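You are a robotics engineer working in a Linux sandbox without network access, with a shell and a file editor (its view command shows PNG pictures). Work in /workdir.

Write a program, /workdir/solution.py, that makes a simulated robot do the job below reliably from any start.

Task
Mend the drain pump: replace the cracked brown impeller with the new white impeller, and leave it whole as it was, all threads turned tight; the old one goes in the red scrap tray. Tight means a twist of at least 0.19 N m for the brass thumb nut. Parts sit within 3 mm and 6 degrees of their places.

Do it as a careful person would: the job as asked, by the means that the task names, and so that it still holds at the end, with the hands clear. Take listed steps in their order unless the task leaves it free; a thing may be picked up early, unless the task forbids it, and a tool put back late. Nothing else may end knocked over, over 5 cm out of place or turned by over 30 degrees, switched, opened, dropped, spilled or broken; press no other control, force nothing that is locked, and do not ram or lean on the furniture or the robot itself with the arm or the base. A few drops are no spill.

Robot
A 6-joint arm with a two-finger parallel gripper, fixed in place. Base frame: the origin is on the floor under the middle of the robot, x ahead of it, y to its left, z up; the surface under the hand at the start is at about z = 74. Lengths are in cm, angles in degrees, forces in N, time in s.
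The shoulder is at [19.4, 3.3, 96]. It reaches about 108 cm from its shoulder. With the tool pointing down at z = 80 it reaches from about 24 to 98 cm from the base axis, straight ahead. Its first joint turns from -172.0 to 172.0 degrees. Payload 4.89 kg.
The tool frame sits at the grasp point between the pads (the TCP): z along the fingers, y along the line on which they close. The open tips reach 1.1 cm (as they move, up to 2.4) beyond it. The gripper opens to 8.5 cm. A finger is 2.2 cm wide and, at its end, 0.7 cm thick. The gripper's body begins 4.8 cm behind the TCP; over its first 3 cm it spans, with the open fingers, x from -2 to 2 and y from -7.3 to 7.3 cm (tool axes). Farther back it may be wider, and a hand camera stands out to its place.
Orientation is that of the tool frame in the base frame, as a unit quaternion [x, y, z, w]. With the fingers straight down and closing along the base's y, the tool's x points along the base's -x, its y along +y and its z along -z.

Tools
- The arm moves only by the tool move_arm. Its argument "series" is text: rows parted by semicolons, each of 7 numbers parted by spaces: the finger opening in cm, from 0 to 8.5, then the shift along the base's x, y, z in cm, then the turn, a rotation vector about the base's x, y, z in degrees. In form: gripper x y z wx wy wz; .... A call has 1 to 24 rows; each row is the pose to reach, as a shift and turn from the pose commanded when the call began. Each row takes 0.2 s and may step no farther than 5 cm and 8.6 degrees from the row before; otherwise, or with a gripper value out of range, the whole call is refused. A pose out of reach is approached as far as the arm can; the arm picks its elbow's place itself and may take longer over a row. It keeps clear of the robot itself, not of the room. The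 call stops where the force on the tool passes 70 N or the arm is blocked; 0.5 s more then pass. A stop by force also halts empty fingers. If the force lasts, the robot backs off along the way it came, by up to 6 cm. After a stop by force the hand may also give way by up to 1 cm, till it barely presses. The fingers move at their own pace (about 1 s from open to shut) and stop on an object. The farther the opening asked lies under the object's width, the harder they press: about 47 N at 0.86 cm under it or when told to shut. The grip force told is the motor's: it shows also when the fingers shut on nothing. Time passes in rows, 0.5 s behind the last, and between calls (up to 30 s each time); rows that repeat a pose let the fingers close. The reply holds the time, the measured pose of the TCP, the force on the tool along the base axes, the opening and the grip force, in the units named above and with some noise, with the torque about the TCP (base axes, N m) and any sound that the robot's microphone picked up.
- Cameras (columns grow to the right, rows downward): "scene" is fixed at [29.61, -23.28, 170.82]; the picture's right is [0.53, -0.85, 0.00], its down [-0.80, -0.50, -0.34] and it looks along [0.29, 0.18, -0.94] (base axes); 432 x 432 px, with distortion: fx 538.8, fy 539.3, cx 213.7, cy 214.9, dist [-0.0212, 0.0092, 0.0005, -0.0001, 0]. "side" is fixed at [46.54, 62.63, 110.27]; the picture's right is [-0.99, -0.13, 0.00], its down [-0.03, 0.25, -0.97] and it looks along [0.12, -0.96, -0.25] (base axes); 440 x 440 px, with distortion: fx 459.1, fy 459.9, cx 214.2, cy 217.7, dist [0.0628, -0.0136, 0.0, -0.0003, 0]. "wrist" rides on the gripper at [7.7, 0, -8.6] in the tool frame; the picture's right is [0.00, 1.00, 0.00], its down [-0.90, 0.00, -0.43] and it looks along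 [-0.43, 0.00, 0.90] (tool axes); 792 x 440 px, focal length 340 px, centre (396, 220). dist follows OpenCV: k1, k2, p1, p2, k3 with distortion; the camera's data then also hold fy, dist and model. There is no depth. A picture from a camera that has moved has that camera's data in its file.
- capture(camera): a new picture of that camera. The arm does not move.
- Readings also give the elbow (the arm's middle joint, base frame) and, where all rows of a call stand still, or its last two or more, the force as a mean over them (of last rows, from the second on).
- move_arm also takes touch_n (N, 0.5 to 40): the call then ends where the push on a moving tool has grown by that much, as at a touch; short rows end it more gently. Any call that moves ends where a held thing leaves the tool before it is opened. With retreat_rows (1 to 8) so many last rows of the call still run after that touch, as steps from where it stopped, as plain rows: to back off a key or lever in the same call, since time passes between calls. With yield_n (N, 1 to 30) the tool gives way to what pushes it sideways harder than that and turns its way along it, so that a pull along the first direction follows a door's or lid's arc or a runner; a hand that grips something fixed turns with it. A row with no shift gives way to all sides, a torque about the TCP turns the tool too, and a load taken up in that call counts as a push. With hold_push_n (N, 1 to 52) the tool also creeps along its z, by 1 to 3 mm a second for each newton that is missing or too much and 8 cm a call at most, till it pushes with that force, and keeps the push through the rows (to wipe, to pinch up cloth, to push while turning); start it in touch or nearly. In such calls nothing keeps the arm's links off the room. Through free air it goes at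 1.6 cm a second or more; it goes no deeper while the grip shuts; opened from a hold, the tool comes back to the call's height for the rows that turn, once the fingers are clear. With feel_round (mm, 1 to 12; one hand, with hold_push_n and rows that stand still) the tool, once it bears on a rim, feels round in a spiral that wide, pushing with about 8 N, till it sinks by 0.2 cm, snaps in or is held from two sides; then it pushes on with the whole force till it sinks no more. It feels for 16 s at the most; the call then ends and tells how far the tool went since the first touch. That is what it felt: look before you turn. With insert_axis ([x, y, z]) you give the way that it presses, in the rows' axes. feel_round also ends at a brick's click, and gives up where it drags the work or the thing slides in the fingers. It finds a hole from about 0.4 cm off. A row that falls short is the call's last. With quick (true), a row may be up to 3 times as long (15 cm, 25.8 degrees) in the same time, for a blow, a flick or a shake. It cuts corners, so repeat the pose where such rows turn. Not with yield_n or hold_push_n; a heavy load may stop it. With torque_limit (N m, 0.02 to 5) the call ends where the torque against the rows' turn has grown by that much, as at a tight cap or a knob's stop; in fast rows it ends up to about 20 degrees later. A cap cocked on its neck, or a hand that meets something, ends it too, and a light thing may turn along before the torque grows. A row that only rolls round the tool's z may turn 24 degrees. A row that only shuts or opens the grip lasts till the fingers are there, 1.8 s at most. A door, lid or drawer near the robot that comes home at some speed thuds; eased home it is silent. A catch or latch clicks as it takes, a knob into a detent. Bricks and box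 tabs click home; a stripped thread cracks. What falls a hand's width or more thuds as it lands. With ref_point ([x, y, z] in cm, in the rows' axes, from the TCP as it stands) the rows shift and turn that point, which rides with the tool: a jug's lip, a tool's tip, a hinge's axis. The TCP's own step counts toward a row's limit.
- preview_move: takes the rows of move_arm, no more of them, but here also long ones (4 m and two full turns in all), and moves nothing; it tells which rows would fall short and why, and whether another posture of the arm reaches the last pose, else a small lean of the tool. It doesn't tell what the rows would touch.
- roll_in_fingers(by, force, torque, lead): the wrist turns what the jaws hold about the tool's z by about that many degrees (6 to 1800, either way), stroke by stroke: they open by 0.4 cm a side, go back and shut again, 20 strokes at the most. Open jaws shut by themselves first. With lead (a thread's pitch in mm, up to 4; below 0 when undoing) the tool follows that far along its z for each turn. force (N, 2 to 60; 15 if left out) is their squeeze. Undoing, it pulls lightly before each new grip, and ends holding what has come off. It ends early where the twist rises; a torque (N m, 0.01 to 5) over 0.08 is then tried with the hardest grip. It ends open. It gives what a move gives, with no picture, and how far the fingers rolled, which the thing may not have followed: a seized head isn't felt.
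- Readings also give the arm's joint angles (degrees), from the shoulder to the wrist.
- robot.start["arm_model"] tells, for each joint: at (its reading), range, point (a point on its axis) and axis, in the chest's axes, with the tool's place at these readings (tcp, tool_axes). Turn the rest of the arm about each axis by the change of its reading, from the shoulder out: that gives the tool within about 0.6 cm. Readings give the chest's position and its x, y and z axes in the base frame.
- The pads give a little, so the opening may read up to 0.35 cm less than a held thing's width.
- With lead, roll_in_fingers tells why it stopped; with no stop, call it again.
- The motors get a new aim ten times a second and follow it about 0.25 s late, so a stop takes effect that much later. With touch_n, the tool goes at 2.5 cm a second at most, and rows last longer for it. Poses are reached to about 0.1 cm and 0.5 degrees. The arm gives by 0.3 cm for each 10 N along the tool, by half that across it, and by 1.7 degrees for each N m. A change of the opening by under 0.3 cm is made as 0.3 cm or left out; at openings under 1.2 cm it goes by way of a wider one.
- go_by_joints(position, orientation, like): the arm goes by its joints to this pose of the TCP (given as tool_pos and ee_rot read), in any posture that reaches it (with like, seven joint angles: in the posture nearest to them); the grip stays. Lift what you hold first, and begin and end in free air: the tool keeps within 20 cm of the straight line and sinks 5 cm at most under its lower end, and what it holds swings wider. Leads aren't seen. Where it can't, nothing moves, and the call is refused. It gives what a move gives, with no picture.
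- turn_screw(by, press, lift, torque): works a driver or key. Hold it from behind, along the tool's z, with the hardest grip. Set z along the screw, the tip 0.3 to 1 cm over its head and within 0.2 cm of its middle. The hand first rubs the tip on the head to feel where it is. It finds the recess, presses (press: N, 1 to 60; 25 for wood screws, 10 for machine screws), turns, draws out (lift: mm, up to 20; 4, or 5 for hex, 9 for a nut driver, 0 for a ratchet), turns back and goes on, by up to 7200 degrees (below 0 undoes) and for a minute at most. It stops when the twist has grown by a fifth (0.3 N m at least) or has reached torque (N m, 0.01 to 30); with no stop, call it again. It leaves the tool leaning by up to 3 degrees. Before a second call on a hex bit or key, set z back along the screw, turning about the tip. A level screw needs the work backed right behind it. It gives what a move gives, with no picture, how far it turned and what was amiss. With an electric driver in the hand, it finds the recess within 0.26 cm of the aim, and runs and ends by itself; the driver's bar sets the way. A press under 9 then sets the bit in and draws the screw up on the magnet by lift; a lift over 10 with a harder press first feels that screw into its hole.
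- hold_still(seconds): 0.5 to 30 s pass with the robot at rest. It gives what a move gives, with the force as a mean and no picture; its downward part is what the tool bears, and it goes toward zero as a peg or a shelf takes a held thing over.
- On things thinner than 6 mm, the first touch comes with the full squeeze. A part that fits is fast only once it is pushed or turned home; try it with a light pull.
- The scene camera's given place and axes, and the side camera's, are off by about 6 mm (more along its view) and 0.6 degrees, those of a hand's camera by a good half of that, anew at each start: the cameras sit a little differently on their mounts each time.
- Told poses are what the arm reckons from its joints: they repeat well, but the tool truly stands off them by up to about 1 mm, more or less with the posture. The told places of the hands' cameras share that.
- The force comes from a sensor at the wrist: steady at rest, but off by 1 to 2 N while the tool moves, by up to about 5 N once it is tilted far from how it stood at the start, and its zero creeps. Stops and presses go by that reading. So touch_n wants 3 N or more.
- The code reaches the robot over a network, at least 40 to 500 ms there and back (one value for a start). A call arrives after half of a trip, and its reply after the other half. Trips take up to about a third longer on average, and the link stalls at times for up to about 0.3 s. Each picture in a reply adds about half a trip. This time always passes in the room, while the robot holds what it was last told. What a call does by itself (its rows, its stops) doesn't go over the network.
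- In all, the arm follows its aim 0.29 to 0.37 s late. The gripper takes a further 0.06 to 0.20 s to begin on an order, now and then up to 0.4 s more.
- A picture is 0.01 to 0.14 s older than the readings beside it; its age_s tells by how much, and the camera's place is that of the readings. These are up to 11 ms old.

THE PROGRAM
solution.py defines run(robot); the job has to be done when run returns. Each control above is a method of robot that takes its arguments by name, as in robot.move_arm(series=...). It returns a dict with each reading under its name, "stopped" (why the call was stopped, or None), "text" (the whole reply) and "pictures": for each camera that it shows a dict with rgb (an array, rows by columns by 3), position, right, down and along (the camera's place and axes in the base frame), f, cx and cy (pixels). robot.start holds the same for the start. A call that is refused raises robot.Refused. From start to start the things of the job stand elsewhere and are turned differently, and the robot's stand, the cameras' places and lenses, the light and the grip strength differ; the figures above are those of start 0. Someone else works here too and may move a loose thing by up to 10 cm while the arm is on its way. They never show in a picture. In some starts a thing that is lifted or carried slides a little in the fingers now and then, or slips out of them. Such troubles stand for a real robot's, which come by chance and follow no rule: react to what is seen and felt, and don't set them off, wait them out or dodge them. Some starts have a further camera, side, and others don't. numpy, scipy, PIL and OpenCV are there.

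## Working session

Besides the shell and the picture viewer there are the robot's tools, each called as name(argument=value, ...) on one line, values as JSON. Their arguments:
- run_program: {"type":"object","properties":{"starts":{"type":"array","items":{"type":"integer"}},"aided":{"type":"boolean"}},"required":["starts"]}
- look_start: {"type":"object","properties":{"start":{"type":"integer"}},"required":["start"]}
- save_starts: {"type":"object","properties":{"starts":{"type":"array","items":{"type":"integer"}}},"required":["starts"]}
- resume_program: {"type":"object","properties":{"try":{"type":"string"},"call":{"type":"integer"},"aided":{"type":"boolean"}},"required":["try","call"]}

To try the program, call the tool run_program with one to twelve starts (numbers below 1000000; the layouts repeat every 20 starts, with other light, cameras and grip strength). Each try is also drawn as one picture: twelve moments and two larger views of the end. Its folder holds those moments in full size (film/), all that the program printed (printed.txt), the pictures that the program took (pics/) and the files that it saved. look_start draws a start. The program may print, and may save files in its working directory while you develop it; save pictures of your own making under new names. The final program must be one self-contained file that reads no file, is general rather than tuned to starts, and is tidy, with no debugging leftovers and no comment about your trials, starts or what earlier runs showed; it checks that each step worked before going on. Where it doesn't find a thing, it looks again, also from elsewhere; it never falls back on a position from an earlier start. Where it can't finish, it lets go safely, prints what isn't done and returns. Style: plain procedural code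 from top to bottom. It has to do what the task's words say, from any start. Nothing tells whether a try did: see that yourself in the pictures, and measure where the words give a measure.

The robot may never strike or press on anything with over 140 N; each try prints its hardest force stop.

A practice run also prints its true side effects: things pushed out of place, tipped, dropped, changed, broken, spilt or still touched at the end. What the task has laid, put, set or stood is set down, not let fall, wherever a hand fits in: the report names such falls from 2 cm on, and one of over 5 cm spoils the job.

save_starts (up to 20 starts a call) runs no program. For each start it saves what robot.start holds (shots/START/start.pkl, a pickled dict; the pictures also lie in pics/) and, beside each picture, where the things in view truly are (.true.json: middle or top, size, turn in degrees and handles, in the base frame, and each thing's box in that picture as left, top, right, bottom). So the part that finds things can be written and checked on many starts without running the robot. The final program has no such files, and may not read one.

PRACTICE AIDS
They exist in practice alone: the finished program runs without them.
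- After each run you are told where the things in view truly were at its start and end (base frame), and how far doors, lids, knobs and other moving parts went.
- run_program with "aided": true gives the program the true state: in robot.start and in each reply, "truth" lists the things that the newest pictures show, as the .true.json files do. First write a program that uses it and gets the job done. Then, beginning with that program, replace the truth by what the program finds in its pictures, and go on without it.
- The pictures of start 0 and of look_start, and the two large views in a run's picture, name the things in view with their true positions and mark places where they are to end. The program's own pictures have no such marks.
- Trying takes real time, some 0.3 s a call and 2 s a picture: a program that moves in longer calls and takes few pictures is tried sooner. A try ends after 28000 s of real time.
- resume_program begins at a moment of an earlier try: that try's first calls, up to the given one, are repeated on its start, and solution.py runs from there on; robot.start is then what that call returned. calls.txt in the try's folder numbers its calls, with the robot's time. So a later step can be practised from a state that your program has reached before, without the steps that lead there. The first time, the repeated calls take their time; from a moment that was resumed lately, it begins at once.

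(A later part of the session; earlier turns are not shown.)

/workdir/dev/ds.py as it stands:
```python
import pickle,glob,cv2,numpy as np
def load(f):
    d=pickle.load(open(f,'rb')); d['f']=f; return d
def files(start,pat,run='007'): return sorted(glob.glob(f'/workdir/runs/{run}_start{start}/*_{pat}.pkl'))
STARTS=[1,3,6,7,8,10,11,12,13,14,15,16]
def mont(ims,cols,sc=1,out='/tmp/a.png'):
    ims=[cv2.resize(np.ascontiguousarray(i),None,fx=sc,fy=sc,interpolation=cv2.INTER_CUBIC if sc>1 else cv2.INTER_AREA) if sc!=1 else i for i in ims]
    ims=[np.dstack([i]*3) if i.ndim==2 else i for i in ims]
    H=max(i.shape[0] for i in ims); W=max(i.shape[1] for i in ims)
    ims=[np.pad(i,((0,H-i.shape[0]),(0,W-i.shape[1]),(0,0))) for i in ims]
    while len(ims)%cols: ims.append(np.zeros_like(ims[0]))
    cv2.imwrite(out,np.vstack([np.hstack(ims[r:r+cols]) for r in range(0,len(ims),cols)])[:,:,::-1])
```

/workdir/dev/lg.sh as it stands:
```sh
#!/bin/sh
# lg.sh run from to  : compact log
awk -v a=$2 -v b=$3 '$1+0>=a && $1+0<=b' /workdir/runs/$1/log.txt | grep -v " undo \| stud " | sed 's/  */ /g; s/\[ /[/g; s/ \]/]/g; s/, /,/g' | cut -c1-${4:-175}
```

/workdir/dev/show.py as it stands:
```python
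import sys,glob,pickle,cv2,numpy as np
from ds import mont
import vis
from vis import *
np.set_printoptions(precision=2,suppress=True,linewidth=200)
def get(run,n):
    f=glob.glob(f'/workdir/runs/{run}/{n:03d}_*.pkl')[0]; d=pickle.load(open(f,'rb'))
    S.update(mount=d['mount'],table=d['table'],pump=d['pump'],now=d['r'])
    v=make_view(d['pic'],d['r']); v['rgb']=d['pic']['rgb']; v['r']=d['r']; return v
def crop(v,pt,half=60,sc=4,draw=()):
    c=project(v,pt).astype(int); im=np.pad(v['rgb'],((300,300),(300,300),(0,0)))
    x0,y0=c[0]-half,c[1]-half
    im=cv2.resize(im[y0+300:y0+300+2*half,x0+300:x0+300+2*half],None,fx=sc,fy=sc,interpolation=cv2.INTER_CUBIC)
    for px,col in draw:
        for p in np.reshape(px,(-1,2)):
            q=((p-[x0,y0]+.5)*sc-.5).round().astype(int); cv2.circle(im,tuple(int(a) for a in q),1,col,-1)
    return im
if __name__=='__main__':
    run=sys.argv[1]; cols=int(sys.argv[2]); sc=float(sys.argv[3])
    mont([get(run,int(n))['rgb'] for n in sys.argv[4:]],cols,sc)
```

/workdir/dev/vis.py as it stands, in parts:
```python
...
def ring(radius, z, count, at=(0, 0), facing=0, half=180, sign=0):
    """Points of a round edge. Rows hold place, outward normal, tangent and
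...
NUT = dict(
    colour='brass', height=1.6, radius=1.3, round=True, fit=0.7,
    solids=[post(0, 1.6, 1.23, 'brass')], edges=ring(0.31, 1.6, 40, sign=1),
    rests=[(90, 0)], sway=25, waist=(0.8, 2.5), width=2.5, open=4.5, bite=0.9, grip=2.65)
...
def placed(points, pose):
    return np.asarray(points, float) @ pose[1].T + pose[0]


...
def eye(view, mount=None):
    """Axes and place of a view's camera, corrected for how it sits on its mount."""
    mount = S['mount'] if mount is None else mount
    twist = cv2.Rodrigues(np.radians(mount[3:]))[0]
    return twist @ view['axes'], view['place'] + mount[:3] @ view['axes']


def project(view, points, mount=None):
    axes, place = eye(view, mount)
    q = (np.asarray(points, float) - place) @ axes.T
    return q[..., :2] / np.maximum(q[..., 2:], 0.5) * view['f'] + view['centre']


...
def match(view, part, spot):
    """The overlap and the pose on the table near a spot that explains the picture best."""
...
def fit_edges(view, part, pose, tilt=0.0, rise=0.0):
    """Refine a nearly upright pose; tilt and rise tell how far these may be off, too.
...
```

View /tmp/a.png

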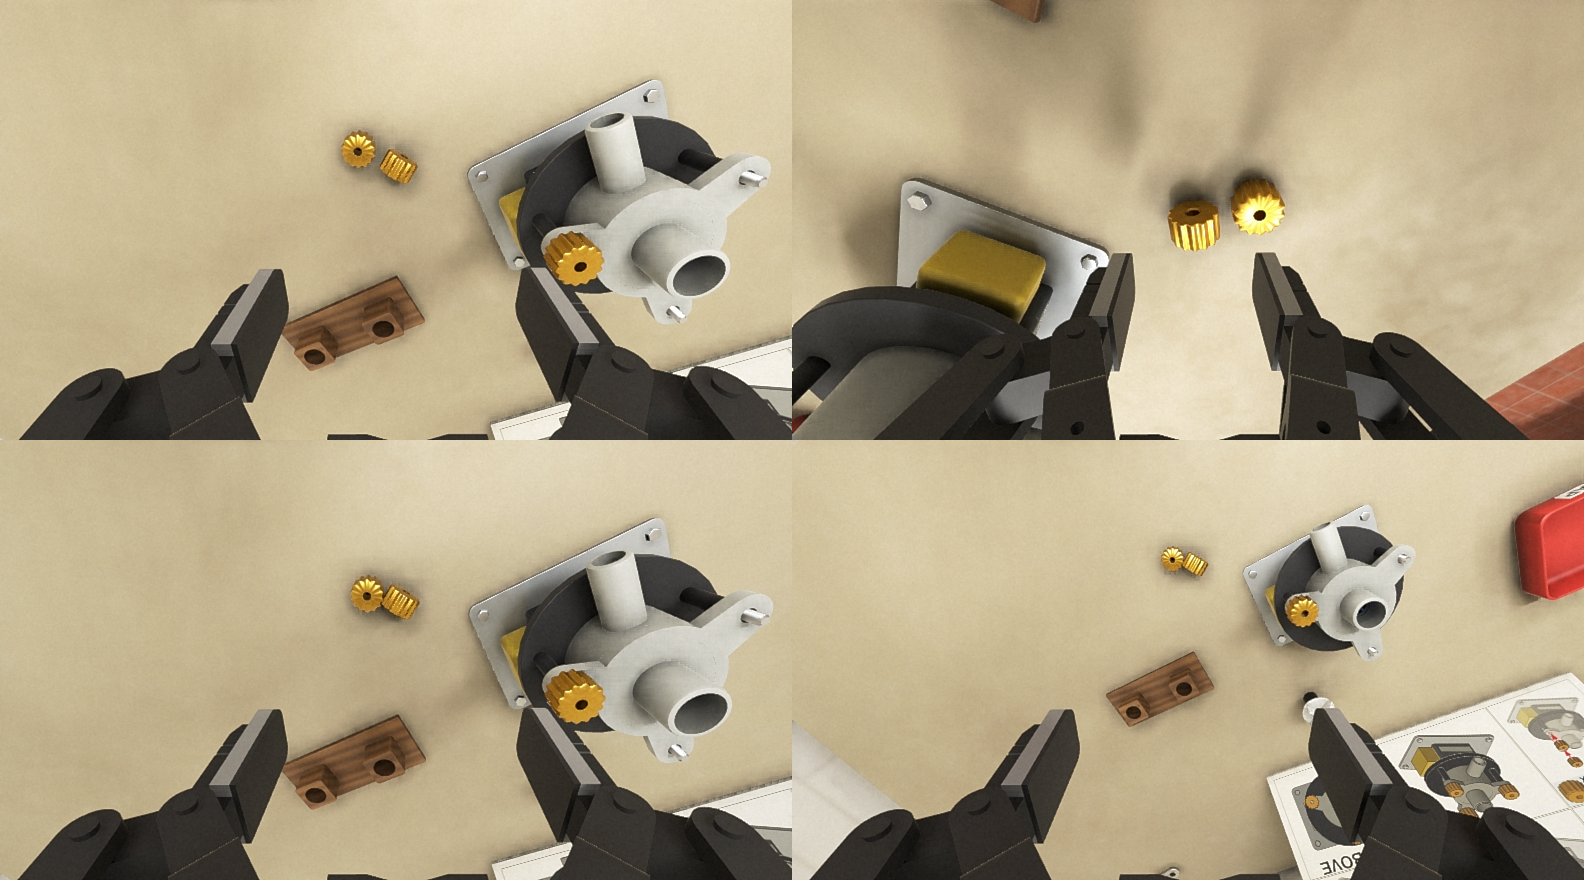

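```bash
cd /workdir/runs && for s in 20 21 22 23 24; do echo == $s; grep -E "MISCHIEF|STOPPED|<study r=True.* t(1[0-9]|[2-9][0-9]|1[0-9][0-9]) |plan|on_pump|<search|release|<offer r=False|<take r=False|start_thread r=False" 015_start$s/log.txt | sed 's/  */ /g; s/|.*//' | cut -c1-130; done
```

```text
== 20
 52.5 <search r=None pose=P([ 65.96 -23.79 74.09] t0 y0.0) 
 256.0 MISCHIEF nut 
 280.8 <search r=None pose=P([ 38.81 -39.99 74.09] t0 y0.0) 
 545.9 MISCHIEF new impeller 
 553.9 <offer r=False pose=P([ 65.98 -23.82 74.09] t0 y0.0) 
 562.9 <search r=None pose=P([ 67.18 -10.62 74.95] t72 y69.4) 
 565.3 <study r=True pose=P([ 67.26 -10.69 74.95] t72 y69.4) 
 565.3 plan plan=(11.30,-110.62,0,0,1.10) 
 605.7 release off=[ 0.06 -0.01 0.01] 
 613.5 <study r=True pose=P([ 41.36 -23.27 74.95] t72 y-146.2) 
 613.5 plan plan=(0.56,33.75,14,-58.00,1.10) 
 653.2 release off=[-0.04 0.04 -0.08] 
 746.5 MISCHIEF strainer 
 754.0 <offer r=False pose=P([55.11 -9.59 74.09] t0 y0.0) 
 762.1 <search r=None pose=P([ 68.69 -24.33 76.66] t90 y18.4) 
 764.5 <study r=True pose=P([ 68.71 -24.45 76.66] t90 y36.9) 
 764.5 plan plan=(53.76,-151.88,-42,-42,1.10) 
 789.0 <study r=True pose=P([ 68.66 -24.5 76.66] t90 y45.0) 
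 789.0 plan plan=(53.58,30.00,21,21,1.10) 
 826.8 release off=[-0.04 -0.02 -0.05] 
 834.1 <study r=True pose=P([ 37.08 -25.98 76.66] t90 y33.7) 
 834.1 plan plan=(1.94,-146.25,21,-58.00,1.10) 
 873.7 release off=[-0.02 0.03 -0.01] 
 949.8 MISCHIEF housing 
 958.5 <offer r=False pose=P([42.48 -5.03 74.09] t0 y-90.1) 
== 21
 61.6 <search r=None pose=P([78.71 23.78 74.01] t0 y0.0) 
 163.8 MISCHIEF nut 
 189.4 <search r=None pose=P([64.8 7.35 75.23] t90 y138.4) 
 192.3 <study r=True pose=P([64.74 7.37 75.23] t90 y136.7) 
 192.3 plan plan=(9.42,142.50,7,7,0.84) 
 240.4 release off=[ 0.04 -0.02 0. ] 
 249.2 <study r=True pose=P([52.05 10.45 75.23] t90 y-90.7) 
 249.2 plan plan=(3.96,88.12,14,-58.00,0.72) 
 293.9 release off=[-0.06 0.05 0.21] 
 705.6 MISCHIEF new impeller 
 715.4 <offer r=False pose=P([78.74 23.75 74.01] t0 y0.0) 
 729.2 <search r=None pose=P([70.51 43.04 74.87] t72 y-67.5) 
 732.0 <study r=True pose=P([70.43 42.93 74.87] t72 y-65.6) 
 732.0 plan plan=(50.96,114.37,28,-44.00,1.10) 
 773.5 release off=[-0.01 -0.03 -0.32] 
1086.5 <take r=False pose=P([71.12 -0.92 74.01] t0 y-45.1) 
1097.4 <search r=None pose=P([71.11 -7.3 74.01] t0 y0.0) 
1125.7 MISCHIEF nut 
1136.0 <offer r=False pose=P([71.1 -7.32 74.01] t0 y0.0) 
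== 22
 65.7 <search r=None pose=P([85.44 22.75 74.86] t72 y-1.9) 
 68.9 <study r=True pose=P([85.44 22.75 74.86] t72 y-1.9) 
 68.9 plan plan=(20.52,358.12,7,7,1.10) 
 110.5 release off=[0. 0.03 0.04] 
 120.1 <study r=True pose=P([52.34 13.06 74.86] t72 y-95.6) 
 120.1 plan plan=(0.56,84.38,14,-58.00,1.10) 
 165.1 release off=[-0.09 0.07 -0.02] 
 285.6 MISCHIEF nut 
 306.7 <search r=None pose=P([74.99 20.57 75.22] t90 y36.9) 
 309.9 <study r=True pose=P([75.09 20.69 75.22] t90 y26.6) 
 309.9 plan plan=(9.37,18.75,-14,-14,0.72) 
 352.2 release off=[ 0.04 -0.03 0.03] 
 361.1 <study r=True pose=P([49.08 1.65 75.22] t90 y90.0) 
 361.1 plan plan=(2.78,-99.38,7,-58.00,0.84) 
 406.8 release off=[ 0.11 -0.04 2.44] 
 543.2 MISCHIEF nut 
 584.0 on_pump score=0.00 pose=P([54.81 12.58 79.23] t15 y0.0) mid=[-9. -9. 0.] 
 589.9 <search r=None pose=P([51.07 1.67 75.22] t90 y116.6) 
 592.9 <study r=True pose=P([50.91 1.62 75.22] t90 y45.0) 
 592.9 plan plan=(4.84,-63.75,14,-58.00,0.72) 
 636.6 release off=[ 0.02 -0.02 2.5 ] 
 781.0 MISCHIEF nut 
 804.2 <search r=None pose=P([72.27 1.86 74. ] t0 y0.0) 
 876.2 MISCHIEF housing 
 898.8 <search r=None pose=P([57.46 22.57 81.58] t130 y172.5) 
 928.4 on_pump score=0.74 pose=P([55.27 23.96 80.21] t48 y175.4) mid=[-6.57 1.08 2.48] 
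 928.4 <search r=None pose=P([55.27 23.96 80.21] t48 y175.4) 
 928.4 plan plan=(3.89,329.06,-42,6.13,1.10) 
 990.5 on_pump score=0.85 pose=P([59.34 23.29 80.62] t53 y-1.2) mid=[-7.22 2.67 2.66] 
 990.5 <search r=None pose=P([59.34 23.29 80.62] t53 y-1.2) 
 990.5 plan plan=(0.00,-20.62,0,-52.98,1.10) 
1026.1 release off=[0.07 0. 0.48] 
== 23
 56.8 <search r=None pose=P([34.28 39.11 74.03] t0 y0.0) 
 155.5 MISCHIEF nut 
 179.1 <search r=None pose=P([43.95 44.56 74.03] t0 y0.0) 
 447.1 MISCHIEF housing 
 551.0 MISCHIEF old impeller 
1027.4 MISCHIEF nut 
1038.6 <offer r=False pose=P([58.02 44.57 74.03] t0 y-0.2) 
1071.1 <offer r=False pose=P([57.19 45.54 74.03] t0 y0.0) 
1120.6 <offer r=False pose=P([58.02 44.48 74.03] t0 y0.1) 
1170.5 <offer r=False pose=P([57.91 44.57 74.03] t0 y0.3) 
== 24
 58.6 <search r=None pose=P([97.68 24.76 74.03] t0 y0.0) 
 61.4 plan plan=(6.84,0,21,21,1.10) 
 97.9 release off=[ 0.03 -0.01 1.1 ] 
 470.3 MISCHIEF housing 
 489.8 <search r=None pose=P([64.54 37.06 74.03] t0 y150.6) 
 552.0 MISCHIEF strainer 
 613.3 MISCHIEF old impeller 
 693.9 MISCHIEF new impeller 
 703.8 <offer r=False pose=P([62.63 13.79 74.03] t0 y0.0) 
 709.4 <study r=True pose=P([62.88 13.89 74.89] t72 y-135.0) 
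 709.4 plan plan=(0.56,45.00,14,-58.00,1.10) 
 749.8 release off=[-0.01 0.05 0.03] 
 947.6 STOPPED stopped in row 4: the held thing left the tool; the commanded pose is now the measured one 
 947.6 MISCHIEF nut 
 957.7 <offer r=False pose=P([76.65 7.43 74.03] t0 y-44.9) 
```

```bash
cd /workdir/dev && ./lg.sh 015_start22 358 440 200; echo; ./lg.sh 015_start22 590 660 200; echo; ./lg.sh 015_start23 1025 1215 200
```

```text
 361.1 lowfit share=0.00 d=[0. 0. 0.] n=25 | [49.16,2.48,91.5] F[-0.5,-0.4,0.0] g8.51/0.0 j-18
 361.1 look share=0.00 overlap=0.86 | [49.16,2.48,91.5] F[-0.5,-0.4,0.0] g8.51/0.0 j-18
 361.1 lowfit share=0.50 d=[0.05 0.05 0.] n=25 | [49.16,2.48,91.5] F[-0.5,-0.4,0.0] g8.51/0.0 j-18
 361.1 <study r=True pose=P([49.08 1.65 75.22] t90 y90.0) | [49.16,2.48,91.5] F[-0.5,-0.4,0.0] g8.51/0.0 j-18
 361.1 >stand_up a=(nut) | [49.16,2.48,91.5] F[-0.5,-0.4,0.0] g8.51/0.0 j-18
 361.1 plan plan=(2.78,-99.38,7,-58.00,0.84) | [49.16,2.48,91.5] F[-0.5,-0.4,0.0] g8.51/0.0 j-18
 375.2 again score=0.92 shift=[-0.07 -0.07 0.] | [49.25,3.22,81.67] F[-0.4,-0.3,0.7] g4.72/0.2 j90
 380.7 reached short=[-0.07 -0.03 -0.03] | [49.1,2.51,76.66] F[-0.3,-0.1,0.2] g4.72/0.1 j89
 406.8 release off=[0.11 -0.04 2.44] | [49.56,3.69,78.47] F[-0.1,1.2,2.1] g2.4/28.3 j-47 STOP
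 410.3 <stand_up r=None pose=P([49.14 2.51 74.] t0 y0.0) | [50.57,7.83,81.14] F[0.2,0.9,0.8] g4.72/0.0 j-43
 415.4 lowfit share=0.60 d=[0.09 0.23 0.] n=27 | [49.24,2.63,91.54] F[-0.7,-0.2,0.1] g4.4/0.1 j-59
 415.4 look share=0.60 overlap=0.25 | [49.24,2.63,91.54] F[-0.7,-0.2,0.1] g4.4/0.1 j-59
 415.4 <study r=True pose=P([49.59 4.08 74.] t0 y0.0) | [49.24,2.63,91.54] F[-0.7,-0.2,0.1] g4.4/0.1 j-59
 429.0 <take r=True pose=P([49.58 4.07 74.] t0 y0.0) | [49.56,4.03,76.64] F[-0.1,-0.5,0.1] g2.56/31.4 j-72

 592.9 look share=0.88 overlap=0.86 | [50.74,2.32,91.58] F[-0.8,-0.1,0.0] g8.51/0.1 j-18
 592.9 lowfit share=0.47 d=[0.12 0.08 0.] n=42 | [50.74,2.32,91.58] F[-0.8,-0.1,0.0] g8.51/0.1 j-18
 592.9 <study r=True pose=P([50.91 1.62 75.22] t90 y45.0) | [50.74,2.32,91.58] F[-0.8,-0.1,0.0] g8.51/0.1 j-18
 592.9 >stand_up a=(nut) | [50.74,2.32,91.58] F[-0.8,-0.1,0.0] g8.51/0.1 j-18
 592.9 plan plan=(4.84,-63.75,14,-58.00,0.72) | [50.74,2.32,91.58] F[-0.8,-0.1,0.0] g8.51/0.1 j-18
 606.1 again score=0.93 shift=[0. -0.15 0.] | [49.84,3.73,81.64] F[0.0,-0.1,0.7] g4.72/0.1 j56
 611.6 reached short=[0.03 -0.01 0.] | [50.41,2.52,76.77] F[-0.9,-0.9,0.5] g4.72/0.2 j55
 636.6 release off=[0.02 -0.02 2.5] | [49.5,3.8,78.49] F[0.6,1.0,2.5] g2.4/28.7 j-48 STOP
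 640.1 <stand_up r=None pose=P([49.14 2.51 74.] t0 y0.0) | [50.48,7.89,81.13] F[-0.1,1.0,0.6] g4.72/0.1 j-43
 645.3 look share=0.75 overlap=0.27 | [49.1,2.53,91.51] F[-0.8,-0.3,-0.5] g4.45/0.0 j-60
 645.3 <study r=True pose=P([49.29 3.71 74.] t0 y0.0) | [49.1,2.53,91.51] F[-0.8,-0.3,-0.5] g4.45/0.0 j-60
 658.3 <take r=True pose=P([49.28 3.7 74.] t0 y0.0) | [49.25,3.73,76.62] F[-0.8,-0.6,1.0] g2.59/32.1 j-58

1027.4 MISCHIEF nut | [56.94,44.96,90.63] F[-0.1,0.4,-0.1] g2.39/27.1 j-66
1031.6 HEARD thud | [34.64,53.34,90.69] F[0.0,0.1,0.7] g4.05/0.1 j-165
1038.6 <carry r=False | [34.64,53.37,98.08] F[0.1,0.4,-0.1] g1.63/0.0 j-165
1038.6 <offer r=False pose=P([58.02 44.57 74.03] t0 y-0.2) | [34.64,53.37,98.08] F[0.1,0.4,-0.1] g1.63/0.0 j-165
1043.2 lowfit share=0.68 d=[0.13 -0.2 0.] n=99 | [58.05,44.56,91.51] F[-0.5,0.3,0.7] g4.56/0.0 j-61
1043.2 look share=0.68 overlap=0.17 | [58.05,44.56,91.51] F[-0.5,0.3,0.7] g4.56/0.0 j-61
1043.2 <study r=True pose=P([57.24 45.55 74.03] t0 y0.0) | [58.05,44.56,91.51] F[-0.5,0.3,0.7] g4.56/0.0 j-61
1052.3 lowfit share=0.68 d=[-0.02 0.02 0.] n=102 | [57.16,45.53,76.67] F[-0.1,0.4,1.0] g4.56/0.2 j-60
1056.3 <take r=True pose=P([57.19 45.54 74.03] t0 y0.0) | [57.2,45.57,76.72] F[-0.4,0.1,0.6] g2.53/36.8 j-60
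1064.3 <carry r=True | [34.54,53.29,90.66] F[0.1,0.4,-0.5] g2.53/37.2 j-165
1071.1 offer share=1.00 slide=1.97 tilt=0.00 off=[0.02 -0.1 -2.7] | [34.64,53.44,90.67] F[-0.1,0.2,-0.5] g2.53/37.5 j-165
1071.1 <offer r=False pose=P([57.19 45.54 74.03] t0 y0.0) | [34.64,53.44,90.67] F[-0.1,0.2,-0.5] g2.53/37.5 j-165
1071.1 >park a=(nut) | [34.64,53.44,90.67] F[-0.1,0.2,-0.5] g2.53/37.5 j-165
1084.9 <carry r=True | [58.03,44.48,77.83] F[-0.2,0.3,0.7] g2.53/36.8 j-61
1090.3 <set_down r=True pose=P([58.01 44.53 74.03] t0 y0.1) | [58.04,44.48,79.75] F[-0.2,0.4,0.1] g4.52/0.0 j-61
1090.3 <park r=None pose=P([58.01 44.53 74.03] t0 y0.1) | [58.04,44.48,79.75] F[-0.2,0.4,0.1] g4.52/0.0 j-61
1093.4 look share=0.85 overlap=0.83 | [58.1,44.55,91.45] F[-0.4,0.6,0.2] g4.52/0.1 j-61
1093.4 <study r=True pose=P([58.03 44.5 74.03] t0 y0.1) | [58.1,44.55,91.45] F[-0.4,0.6,0.2] g4.52/0.1 j-61
1105.6 <take r=True pose=P([58.02 44.48 74.03] t0 y0.1) | [58.05,44.46,76.65] F[-0.2,0.5,1.0] g2.53/30.2 j-61
1106.8 lowfit share=0.68 d=[0.01 -0.4 0.48] n=109 | [58.03,44.45,77.13] F[0.1,0.3,-0.2] g2.53/29.8 j-61
1113.8 <carry r=True | [34.55,53.37,90.65] F[0.2,0.3,-0.2] g2.53/30.6 j-165
1120.6 offer share=1.00 slide=2.06 tilt=0.26 off=[-0.01 -0.08 -2.66] | [34.62,53.29,90.68] F[-0.3,0.5,-0.2] g2.53/30.4 j-165
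1120.6 <offer r=False pose=P([58.02 44.48 74.03] t0 y0.1) | [34.62,53.29,90.68] F[-0.3,0.5,-0.2] g2.53/30.4 j-165
1120.6 >park a=(nut) | [34.62,53.29,90.68] F[-0.3,0.5,-0.2] g2.53/30.4 j-165
1132.8 <carry r=True | [57.91,44.54,77.85] F[-0.2,0.2,0.6] g2.53/30.9 j-61
1138.3 <set_down r=True pose=P([58.01 44.53 74.03] t0 y0.3) | [57.94,44.58,79.65] F[-0.3,0.3,-0.3] g4.52/0.1 j-61
1138.3 <park r=None pose=P([58.01 44.53 74.03] t0 y0.3) | [57.94,44.58,79.65] F[-0.3,0.3,-0.3] g4.52/0.1 j-61
1141.4 look share=0.93 overlap=0.84 | [58.06,44.55,91.44] F[-0.2,0.1,0.6] g4.52/0.1 j-61
1141.4 <study r=True pose=P([57.9 44.56 74.03] t0 y0.3) | [58.06,44.55,91.44] F[-0.2,0.1,0.6] g4.52/0.1 j-61
1150.2 lowfit share=0.68 d=[0.01 0.02 0.] n=114 | [57.88,44.51,76.67] F[0.1,0.4,0.7] g4.52/0.2 j-61
1159.9 <take r=True pose=P([57.91 44.57 74.03] t0 y0.3) | [57.86,44.53,76.68] F[-0.2,0.3,0.7] g2.53/37.0 j-61
1161.0 lowfit share=0.68 d=[-0.03 -0.36 0.44] n=115 | [57.85,44.51,77.19] F[-0.3,0.1,-0.1] g2.53/37.5 j-61
1168.2 <carry r=True | [34.65,53.38,90.62] F[0.0,0.4,0.1] g2.53/37.3 j-165
1170.5 offer share=1.00 slide=2.12 tilt=0.00 off=[0.05 -0.04 -2.63] | [34.59,53.37,90.65] F[-0.1,0.3,0.0] g2.53/37.2 j-165
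1170.5 <offer r=False pose=P([57.91 44.57 74.03] t0 y0.3) | [34.59,53.37,90.65] F[-0.1,0.3,0.0] g2.53/37.2 j-165
1170.5 >park a=(nut) | [34.59,53.37,90.65] F[-0.1,0.3,0.0] g2.53/37.2 j-165
1182.6 <carry r=True | [57.94,44.52,77.87] F[-0.2,0.2,0.4] g2.53/37.0 j-61
1188.1 <set_down r=True pose=P([58.01 44.53 74.03] t0 y0.2) | [57.97,44.54,79.7] F[-0.2,0.2,0.4] g4.52/0.0 j-61
1188.1 <park r=None pose=P([58.01 44.53 74.03] t0 y0.2) | [57.97,44.54,79.7] F[-0.2,0.2,0.4] g4.52/0.0 j-61
1191.3 look share=1.00 overlap=0.85 | [58.07,44.5,91.53] F[-0.4,0.3,0.4] g4.52/0.0 j-61
1191.3 <study r=True pose=P([57.94 44.57 74.03] t0 y0.2) | [58.07,44.5,91.53] F[-0.4,0.3,0.4] g4.52/0.0 j-61
1202.4 <take r=True pose=P([57.94 44.54 74.03] t0 y0.2) | [57.92,44.56,76.73] F[-0.6,0.3,0.8] g2.49/30.1 j-61
1203.5 lowfit share=0.65 d=[-0.05 0.02 0.] n=121 | [57.92,44.55,77.16] F[-0.4,0.3,-0.2] g2.49/30.3 j-61
1210.5 <carry r=True | [34.54,53.28,90.65] F[0.4,0.4,0.0] g2.49/30.0 j-165
1211.6 offer share=1.00 slide=0.20 tilt=0.44 off=[0.04 -0.07 -2.69] | [34.64,53.34,90.74] F[0.1,0.5,-0.3] g2.49/29.5 j-165
1214.3 offer share=1.00 slide=0.20 tilt=0.69 off=[0.02 -0.05 -2.67] | [34.55,53.39,88.15] F[-0.4,0.0,0.3] g2.49/30.0 j-165
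1214.3 offer share=1.00 slide=0.19 tilt=0.87 off=[0.03 -0.05 -2.66] | [34.55,53.39,88.15] F[-0.4,0.0,0.3] g2.49/30.0 j-165
1214.3 <offer r=True pose=P([57.94 44.54 74.03] t0 y0.2) | [34.55,53.39,88.15] F[-0.4,0.0,0.3] g2.49/30.0 j-165
```

```bash
cd /workdir/dev && cat > t21.py <<'EOF'
from show import *
ims=[]
for n in (102,103,104,108,109,110,114,115,116,120,121,122):
    v=get('015_start23',n); p=np.array(v['r']['tool_pos'])-[0,0,2.65]
    f,sh=fit_edges(v,NUT,(p,np.eye(3))); up=NUT['edges'][:,:3]
    f2,sh2=fit_edges(v,NUT,f,0,0.3)
    print(n,v['r']['time'],p,sh,f[0]-p,sh2,f2[0]-p)
    ims.append(crop(v,p+[0,0,1.6],45,4,[(project(v,placed(up,f))[::3],(255,0,0)),(project(v,placed(up,f2))[1::3],(0,255,0))]))
mont(ims,6)
EOF
python t21.py
```

```text
102 1052.3 [57.16 45.53 74.02] 0.675 [0.04 0.02 0.  ] 0.725 [ 0.03 -0.27  0.34]
103 1057.4 [57.15 45.55 74.51] 0.75 [-0.01 -0.01  0.  ] 0.775 [ 0.   -0.49  0.6 ]
104 1071.1 [34.64 53.44 88.02] 0.55 [-0.04  0.    0.  ] 1.0 [1.32 0.82 1.99]
108 1102.2 [58.05 44.42 74.06] 0.775 [-0.03  0.04  0.  ] 0.7 [-0.03 -0.28  0.38]
109 1106.8 [58.03 44.45 74.48] 0.725 [-0.04  0.06  0.  ] 0.675 [-0.03 -0.36  0.52]
110 1120.6 [34.62 53.29 88.03] 0.4 [-0.09 -0.16  0.  ] 1.0 [1.26 0.82 1.98]
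114 1150.2 [57.88 44.51 74.02] 0.65 [0.03 0.07 0.  ] 0.7 [ 0.03 -0.33  0.48]
115 1161.0 [57.85 44.51 74.54] 0.75 [-0.02  0.04  0.  ] 0.85 [-0.03 -1.65  2.15]
116 1170.5 [34.59 53.37 88.  ] 0.425 [-0.1  -0.04  0.  ] 1.0 [1.33 0.8  2.  ]
120 1200.1 [57.92 44.56 74.06] 0.825 [ 0.02 -0.04  0.  ] 0.85 [ 0.02 -0.23  0.23]
121 1203.5 [57.92 44.55 74.51] 0.7 [-0.03 -0.03  0.  ] 0.9 [-0.01 -1.67  2.09]
122 1211.6 [34.64 53.34 88.09] 0.375 [-0.07  0.01  0.  ] 1.0 [1.3  0.82 1.95]
```

View /tmp/a.png

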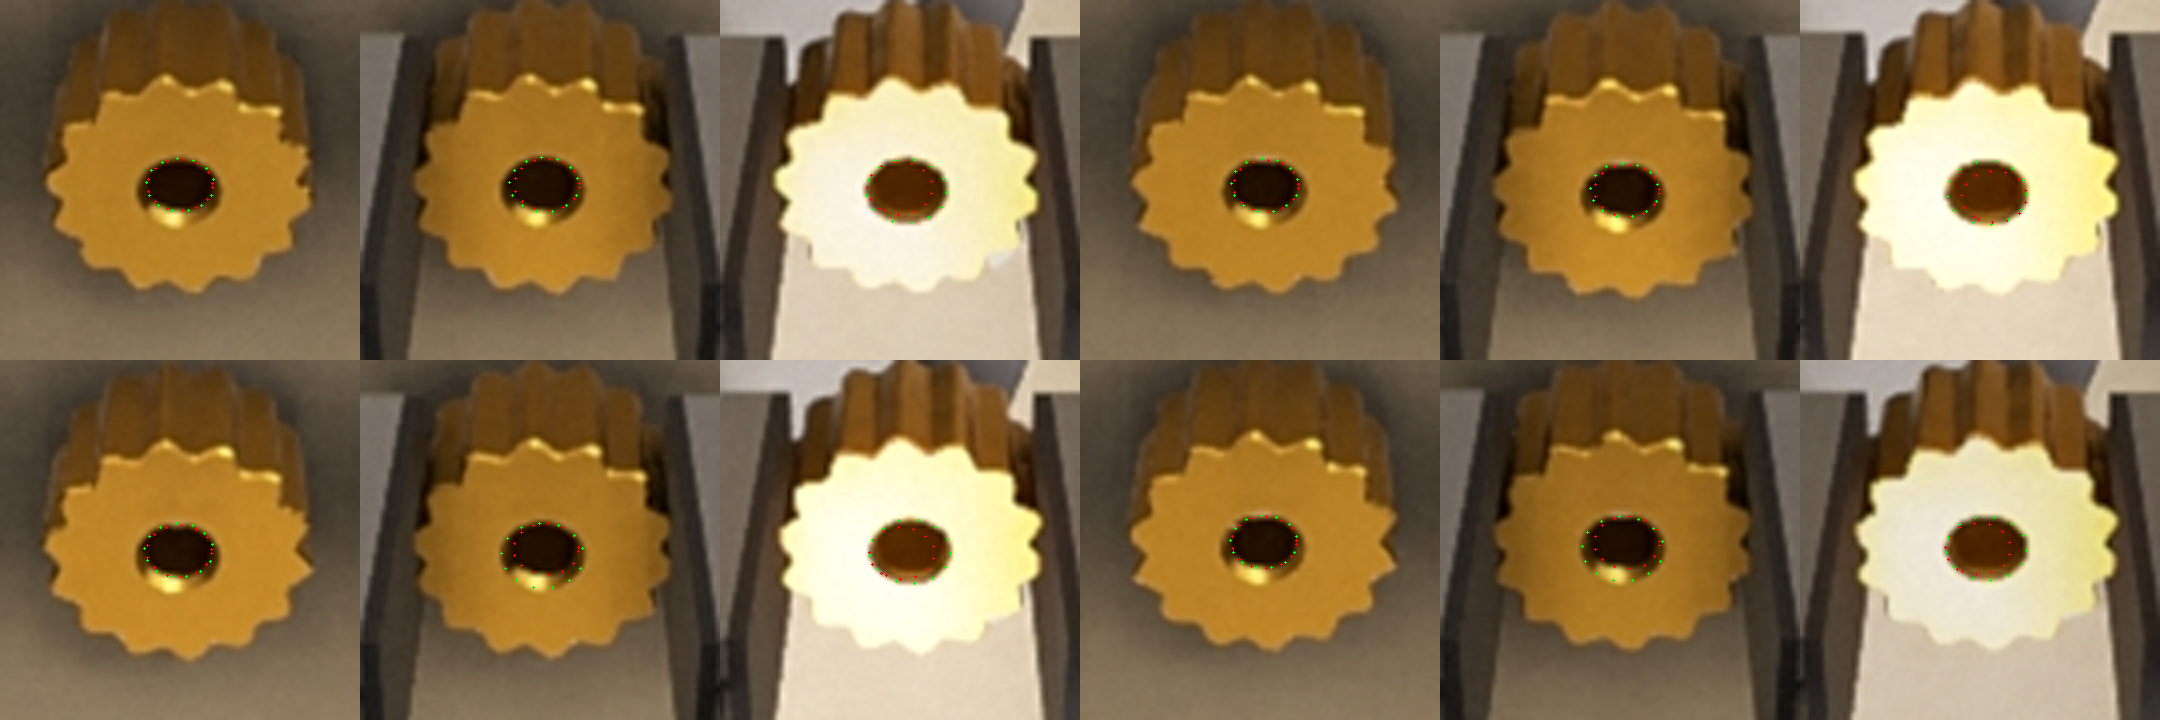

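```bash
cd /workdir/dev && cat > t22.py <<'EOF'
from show import *
import re,os
CH=dict(NUT,edges=ring(0.37,1.6,40,sign=1))
res=[];ims=[]
for d in sorted(glob.glob('/workdir/runs/015_*')+glob.glob('/workdir/runs/013_*')):
    run=os.path.basename(d); log=open(d+'/log.txt').read().split('\n')
    files={int(os.path.basename(f)[:3]):float(os.path.basename(f)[4:-4]) for f in glob.glob(d+'/*.pkl')}
    for l in log:
        m=re.match(r'\s*([\d.]+)\s+<take r=True pose=P\(\[(.*?)\].*g2\.[3-6]',l)
        if not m: continue
        t=float(m.group(1)); p=np.array(m.group(2).split(),float)
        n=max(k for k in files if files[k]<t-0.9)
        out=[]
        for k in (n-3,n-1,n):
            v=get(run,k); out+= [fit_edges(v,NUT,(p,np.eye(3)))[1],fit_edges(v,CH,(p,np.eye(3)))[1]]
        res.append((out[4]-out[5],run,n,np.round(out,2),p))
res.sort(key=lambda r:r[0])
for r in res[:22]+res[-3:]: print(r[1:4])
print(len(res))
for r in res[:16]+res[-2:]:
    v=get(r[1],r[2]); ims.append(crop(v,r[4]+[0,0,1.6],45,3))
mont(ims,6)
EOF
python t22.py
```

```text
('015_start23', 114, array([0.92, 0.65, 0.9 , 0.55, 0.65, 0.55]))
('015_start23', 120, array([1.  , 0.55, 0.95, 0.52, 0.8 , 0.7 ]))
('015_start23', 102, array([1.  , 0.65, 0.9 , 0.57, 0.68, 0.55]))
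('015_start23', 108, array([0.85, 0.75, 0.85, 0.5 , 0.72, 0.6 ]))
('013_start24', 83, array([1.  , 0.42, 1.  , 0.35, 1.  , 0.48]))
('015_start27', 21, array([1.  , 0.48, 1.  , 0.38, 1.  , 0.45]))
('013_start28', 83, array([1.  , 0.5 , 1.  , 0.48, 1.  , 0.42]))
('013_start28', 91, array([1.  , 0.52, 1.  , 0.35, 1.  , 0.42]))
('013_start30', 92, array([1.  , 0.5 , 1.  , 0.45, 1.  , 0.42]))
('015_start20', 121, array([1.  , 0.5 , 1.  , 0.48, 1.  , 0.42]))
('015_start21', 87, array([1.  , 0.52, 1.  , 0.5 , 1.  , 0.42]))
('015_start21', 102, array([1.  , 0.52, 1.  , 0.45, 1.  , 0.42]))
('015_start23', 23, array([1.  , 0.52, 1.  , 0.38, 1.  , 0.42]))
('015_start26', 38, array([1.  , 0.4 , 1.  , 0.4 , 1.  , 0.42]))
('013_start20', 84, array([1.  , 0.5 , 1.  , 0.38, 1.  , 0.4 ]))
('013_start25', 64, array([1.  , 0.48, 1.  , 0.45, 1.  , 0.4 ]))
('013_start31', 75, array([1.  , 0.45, 1.  , 0.4 , 1.  , 0.4 ]))
('013_start31', 81, array([1.  , 0.42, 1.  , 0.5 , 1.  , 0.4 ]))
('013_start31', 109, array([1. , 0.4, 1. , 0.4, 1. , 0.4]))
('015_start22', 30, array([1.  , 0.45, 1.  , 0.4 , 1.  , 0.4 ]))
('015_start22', 143, array([1.  , 0.5 , 1.  , 0.48, 1.  , 0.4 ]))
('015_start23', 89, array([1.  , 0.5 , 1.  , 0.45, 1.  , 0.4 ]))
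('015_start20', 113, array([1.  , 0.52, 1.  , 0.48, 1.  , 0.32]))
('015_start21', 27, array([1.  , 0.52, 1.  , 0.35, 1.  , 0.32]))
('015_start21', 115, array([1.  , 0.5 , 1.  , 0.4 , 1.  , 0.32]))
66
```

View /tmp/a.png

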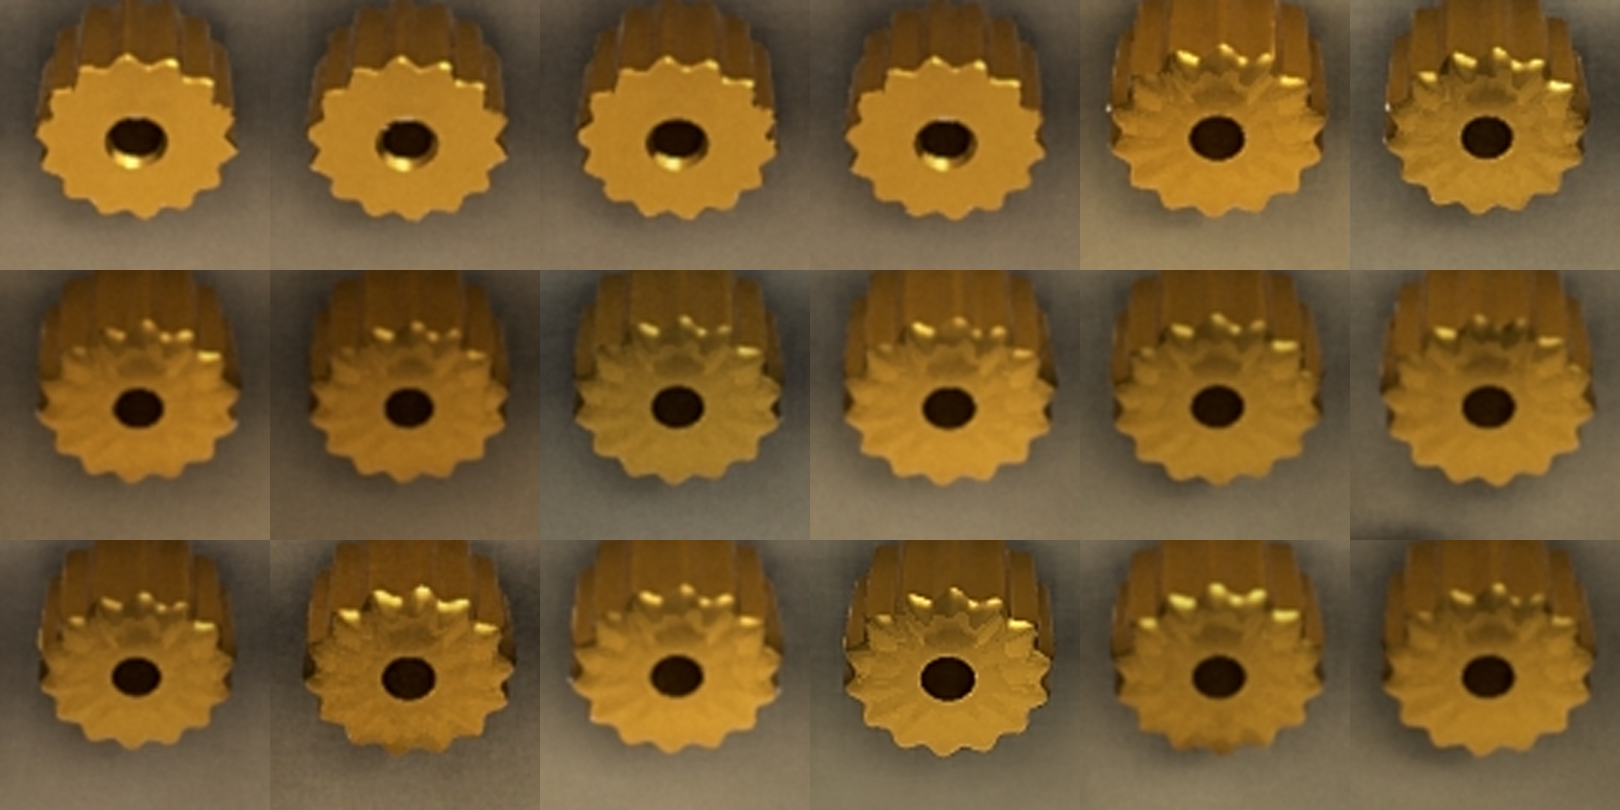

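```bash
cd /workdir/dev && ./lg.sh 015_start23 1214 1360 170 | grep -v EARLY; python show.py 015_start22 2 1 25 26 42 43
```

```text
1214.3 offer share=1.00 slide=0.20 tilt=0.69 off=[0.02 -0.05 -2.67] | [34.55,53.39,88.15] F[-0.4,0.0,0.3] g2.49/30.0 j-165
1214.3 offer share=1.00 slide=0.19 tilt=0.87 off=[0.03 -0.05 -2.66] | [34.55,53.39,88.15] F[-0.4,0.0,0.3] g2.49/30.0 j-165
1214.3 <offer r=True pose=P([57.94 44.54 74.03] t0 y0.2) | [34.55,53.39,88.15] F[-0.4,0.0,0.3] g2.49/30.0 j-165
1217.6 sink short=0.29 shift=[0. 0. 0.] | [34.54,53.43,87.54] F[-0.4,0.4,0.3] g2.39/35.1 j-165 STOP
1219.2 sink short=0.09 shift=[0. 0. 0.] | [34.66,53.41,87.34] F[0.0,0.4,1.4] g2.39/35.5 j-165 STOP
1223.4 started | [34.64,53.4,87.22] F[-0.1,0.0,3.5] g2.39/35.0 j165
1225.2 <start_thread r=True pose=P([57.94 44.54 74.03] t0 y0.2) | [34.64,53.4,87.22] F[-0.2,0.2,0.4] g2.39/34.7 j165 STOP
1235.3 do turned=330 | [34.59,53.31,87.09] F[0.9,-1.7,0.3] g2.56/31.6 j160
1244.9 do turned=655.00 | [34.59,53.32,86.92] F[-1.1,0.4,0.5] g2.6/35.0 j160
1254.5 do turned=980.70 | [34.59,53.32,86.89] F[-0.6,0.5,0.3] g2.53/31.3 j160
1264.6 do turned=1305.80 | [34.59,53.32,86.76] F[-0.7,0.6,0.5] g2.39/33.6 j160
1274.3 do turned=1631.70 | [34.62,53.31,86.69] F[-1.2,0.1,0.4] g2.53/30.9 j160
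1284.3 do turned=1956.70 | [34.63,53.35,86.65] F[-0.5,0.1,0.6] g2.53/29.5 j9 STOP
1299.1 tight twists=(0.01,0.07,0.11,0.15,0.17,0.16,0.18,0.20,0.24,0.30,0.35,0.29,0.41) | [34.62,53.36,86.64] F[0.3,-0.4,0.3] g2.43/33.3 j60
1301.9 <screw_on r=None pose=P([34.61 53.33 84.03] t0 y0.0) | [34.66,53.42,91.13] F[0.0,0.1,-0.2] g3.51/0.0 j61
1301.9 >check_nut a=(nut) | [34.66,53.42,91.13] F[0.0,0.1,-0.2] g3.51/0.0 j61
1311.0 check share=1.00 off=[-0.01 0.01 0.] | [30.05,60.61,86.68] F[0.0,0.4,0.5] g3.51/0.0 j-60
1313.8 tight twists=(0.45) | [30.01,60.59,86.69] F[-1.2,-0.3,1.8] g2.53/38.6 j-57
1316.9 <check_nut r=None pose=P([30.01 60.6 84.03] t0 y0.0) | [30.05,60.62,91.22] F[0.1,0.3,-0.1] g3.51/0.0 j-56
1316.9 >check_nut a=(nut) | [30.05,60.62,91.22] F[0.1,0.3,-0.1] g3.51/0.0 j-56
1322.5 check share=1.00 off=[-0.04 0.05 0.] | [25.39,53.36,86.69] F[-0.1,0.3,0.6] g3.51/0.1 j-60
1331.5 tight twists=(0.05,0.02,0.11,0.16,0.29,0.23,0.37) | [25.37,53.36,86.69] F[0.0,0.1,0.6] g2.39/27.2 j-33
1334.4 <check_nut r=None pose=P([25.37 53.33 84.03] t0 y0.0) | [25.38,53.33,91.18] F[0.1,0.4,-0.1] g3.55/0.0 j-32
1334.4 >check_nut a=(nut) | [25.38,53.33,91.18] F[0.1,0.4,-0.1] g3.55/0.0 j-32
1340.0 check share=0.80 off=[0.02 -0.03 0.] | [34.59,53.34,86.74] F[-0.1,0.3,0.7] g3.51/0.2 j-60
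1351.0 tight twists=(0.29,0.23,0.15,0.10,-0.02,-0.07,0.20,0.45) | [34.61,53.35,86.75] F[0.3,0.6,1.0] g2.39/34.5 j-29
1353.8 <check_nut r=None pose=P([34.61 53.33 84.03] t0 y0.0) | [34.58,53.35,91.2] F[0.0,0.1,0.0] g3.51/0.1 j-28
```

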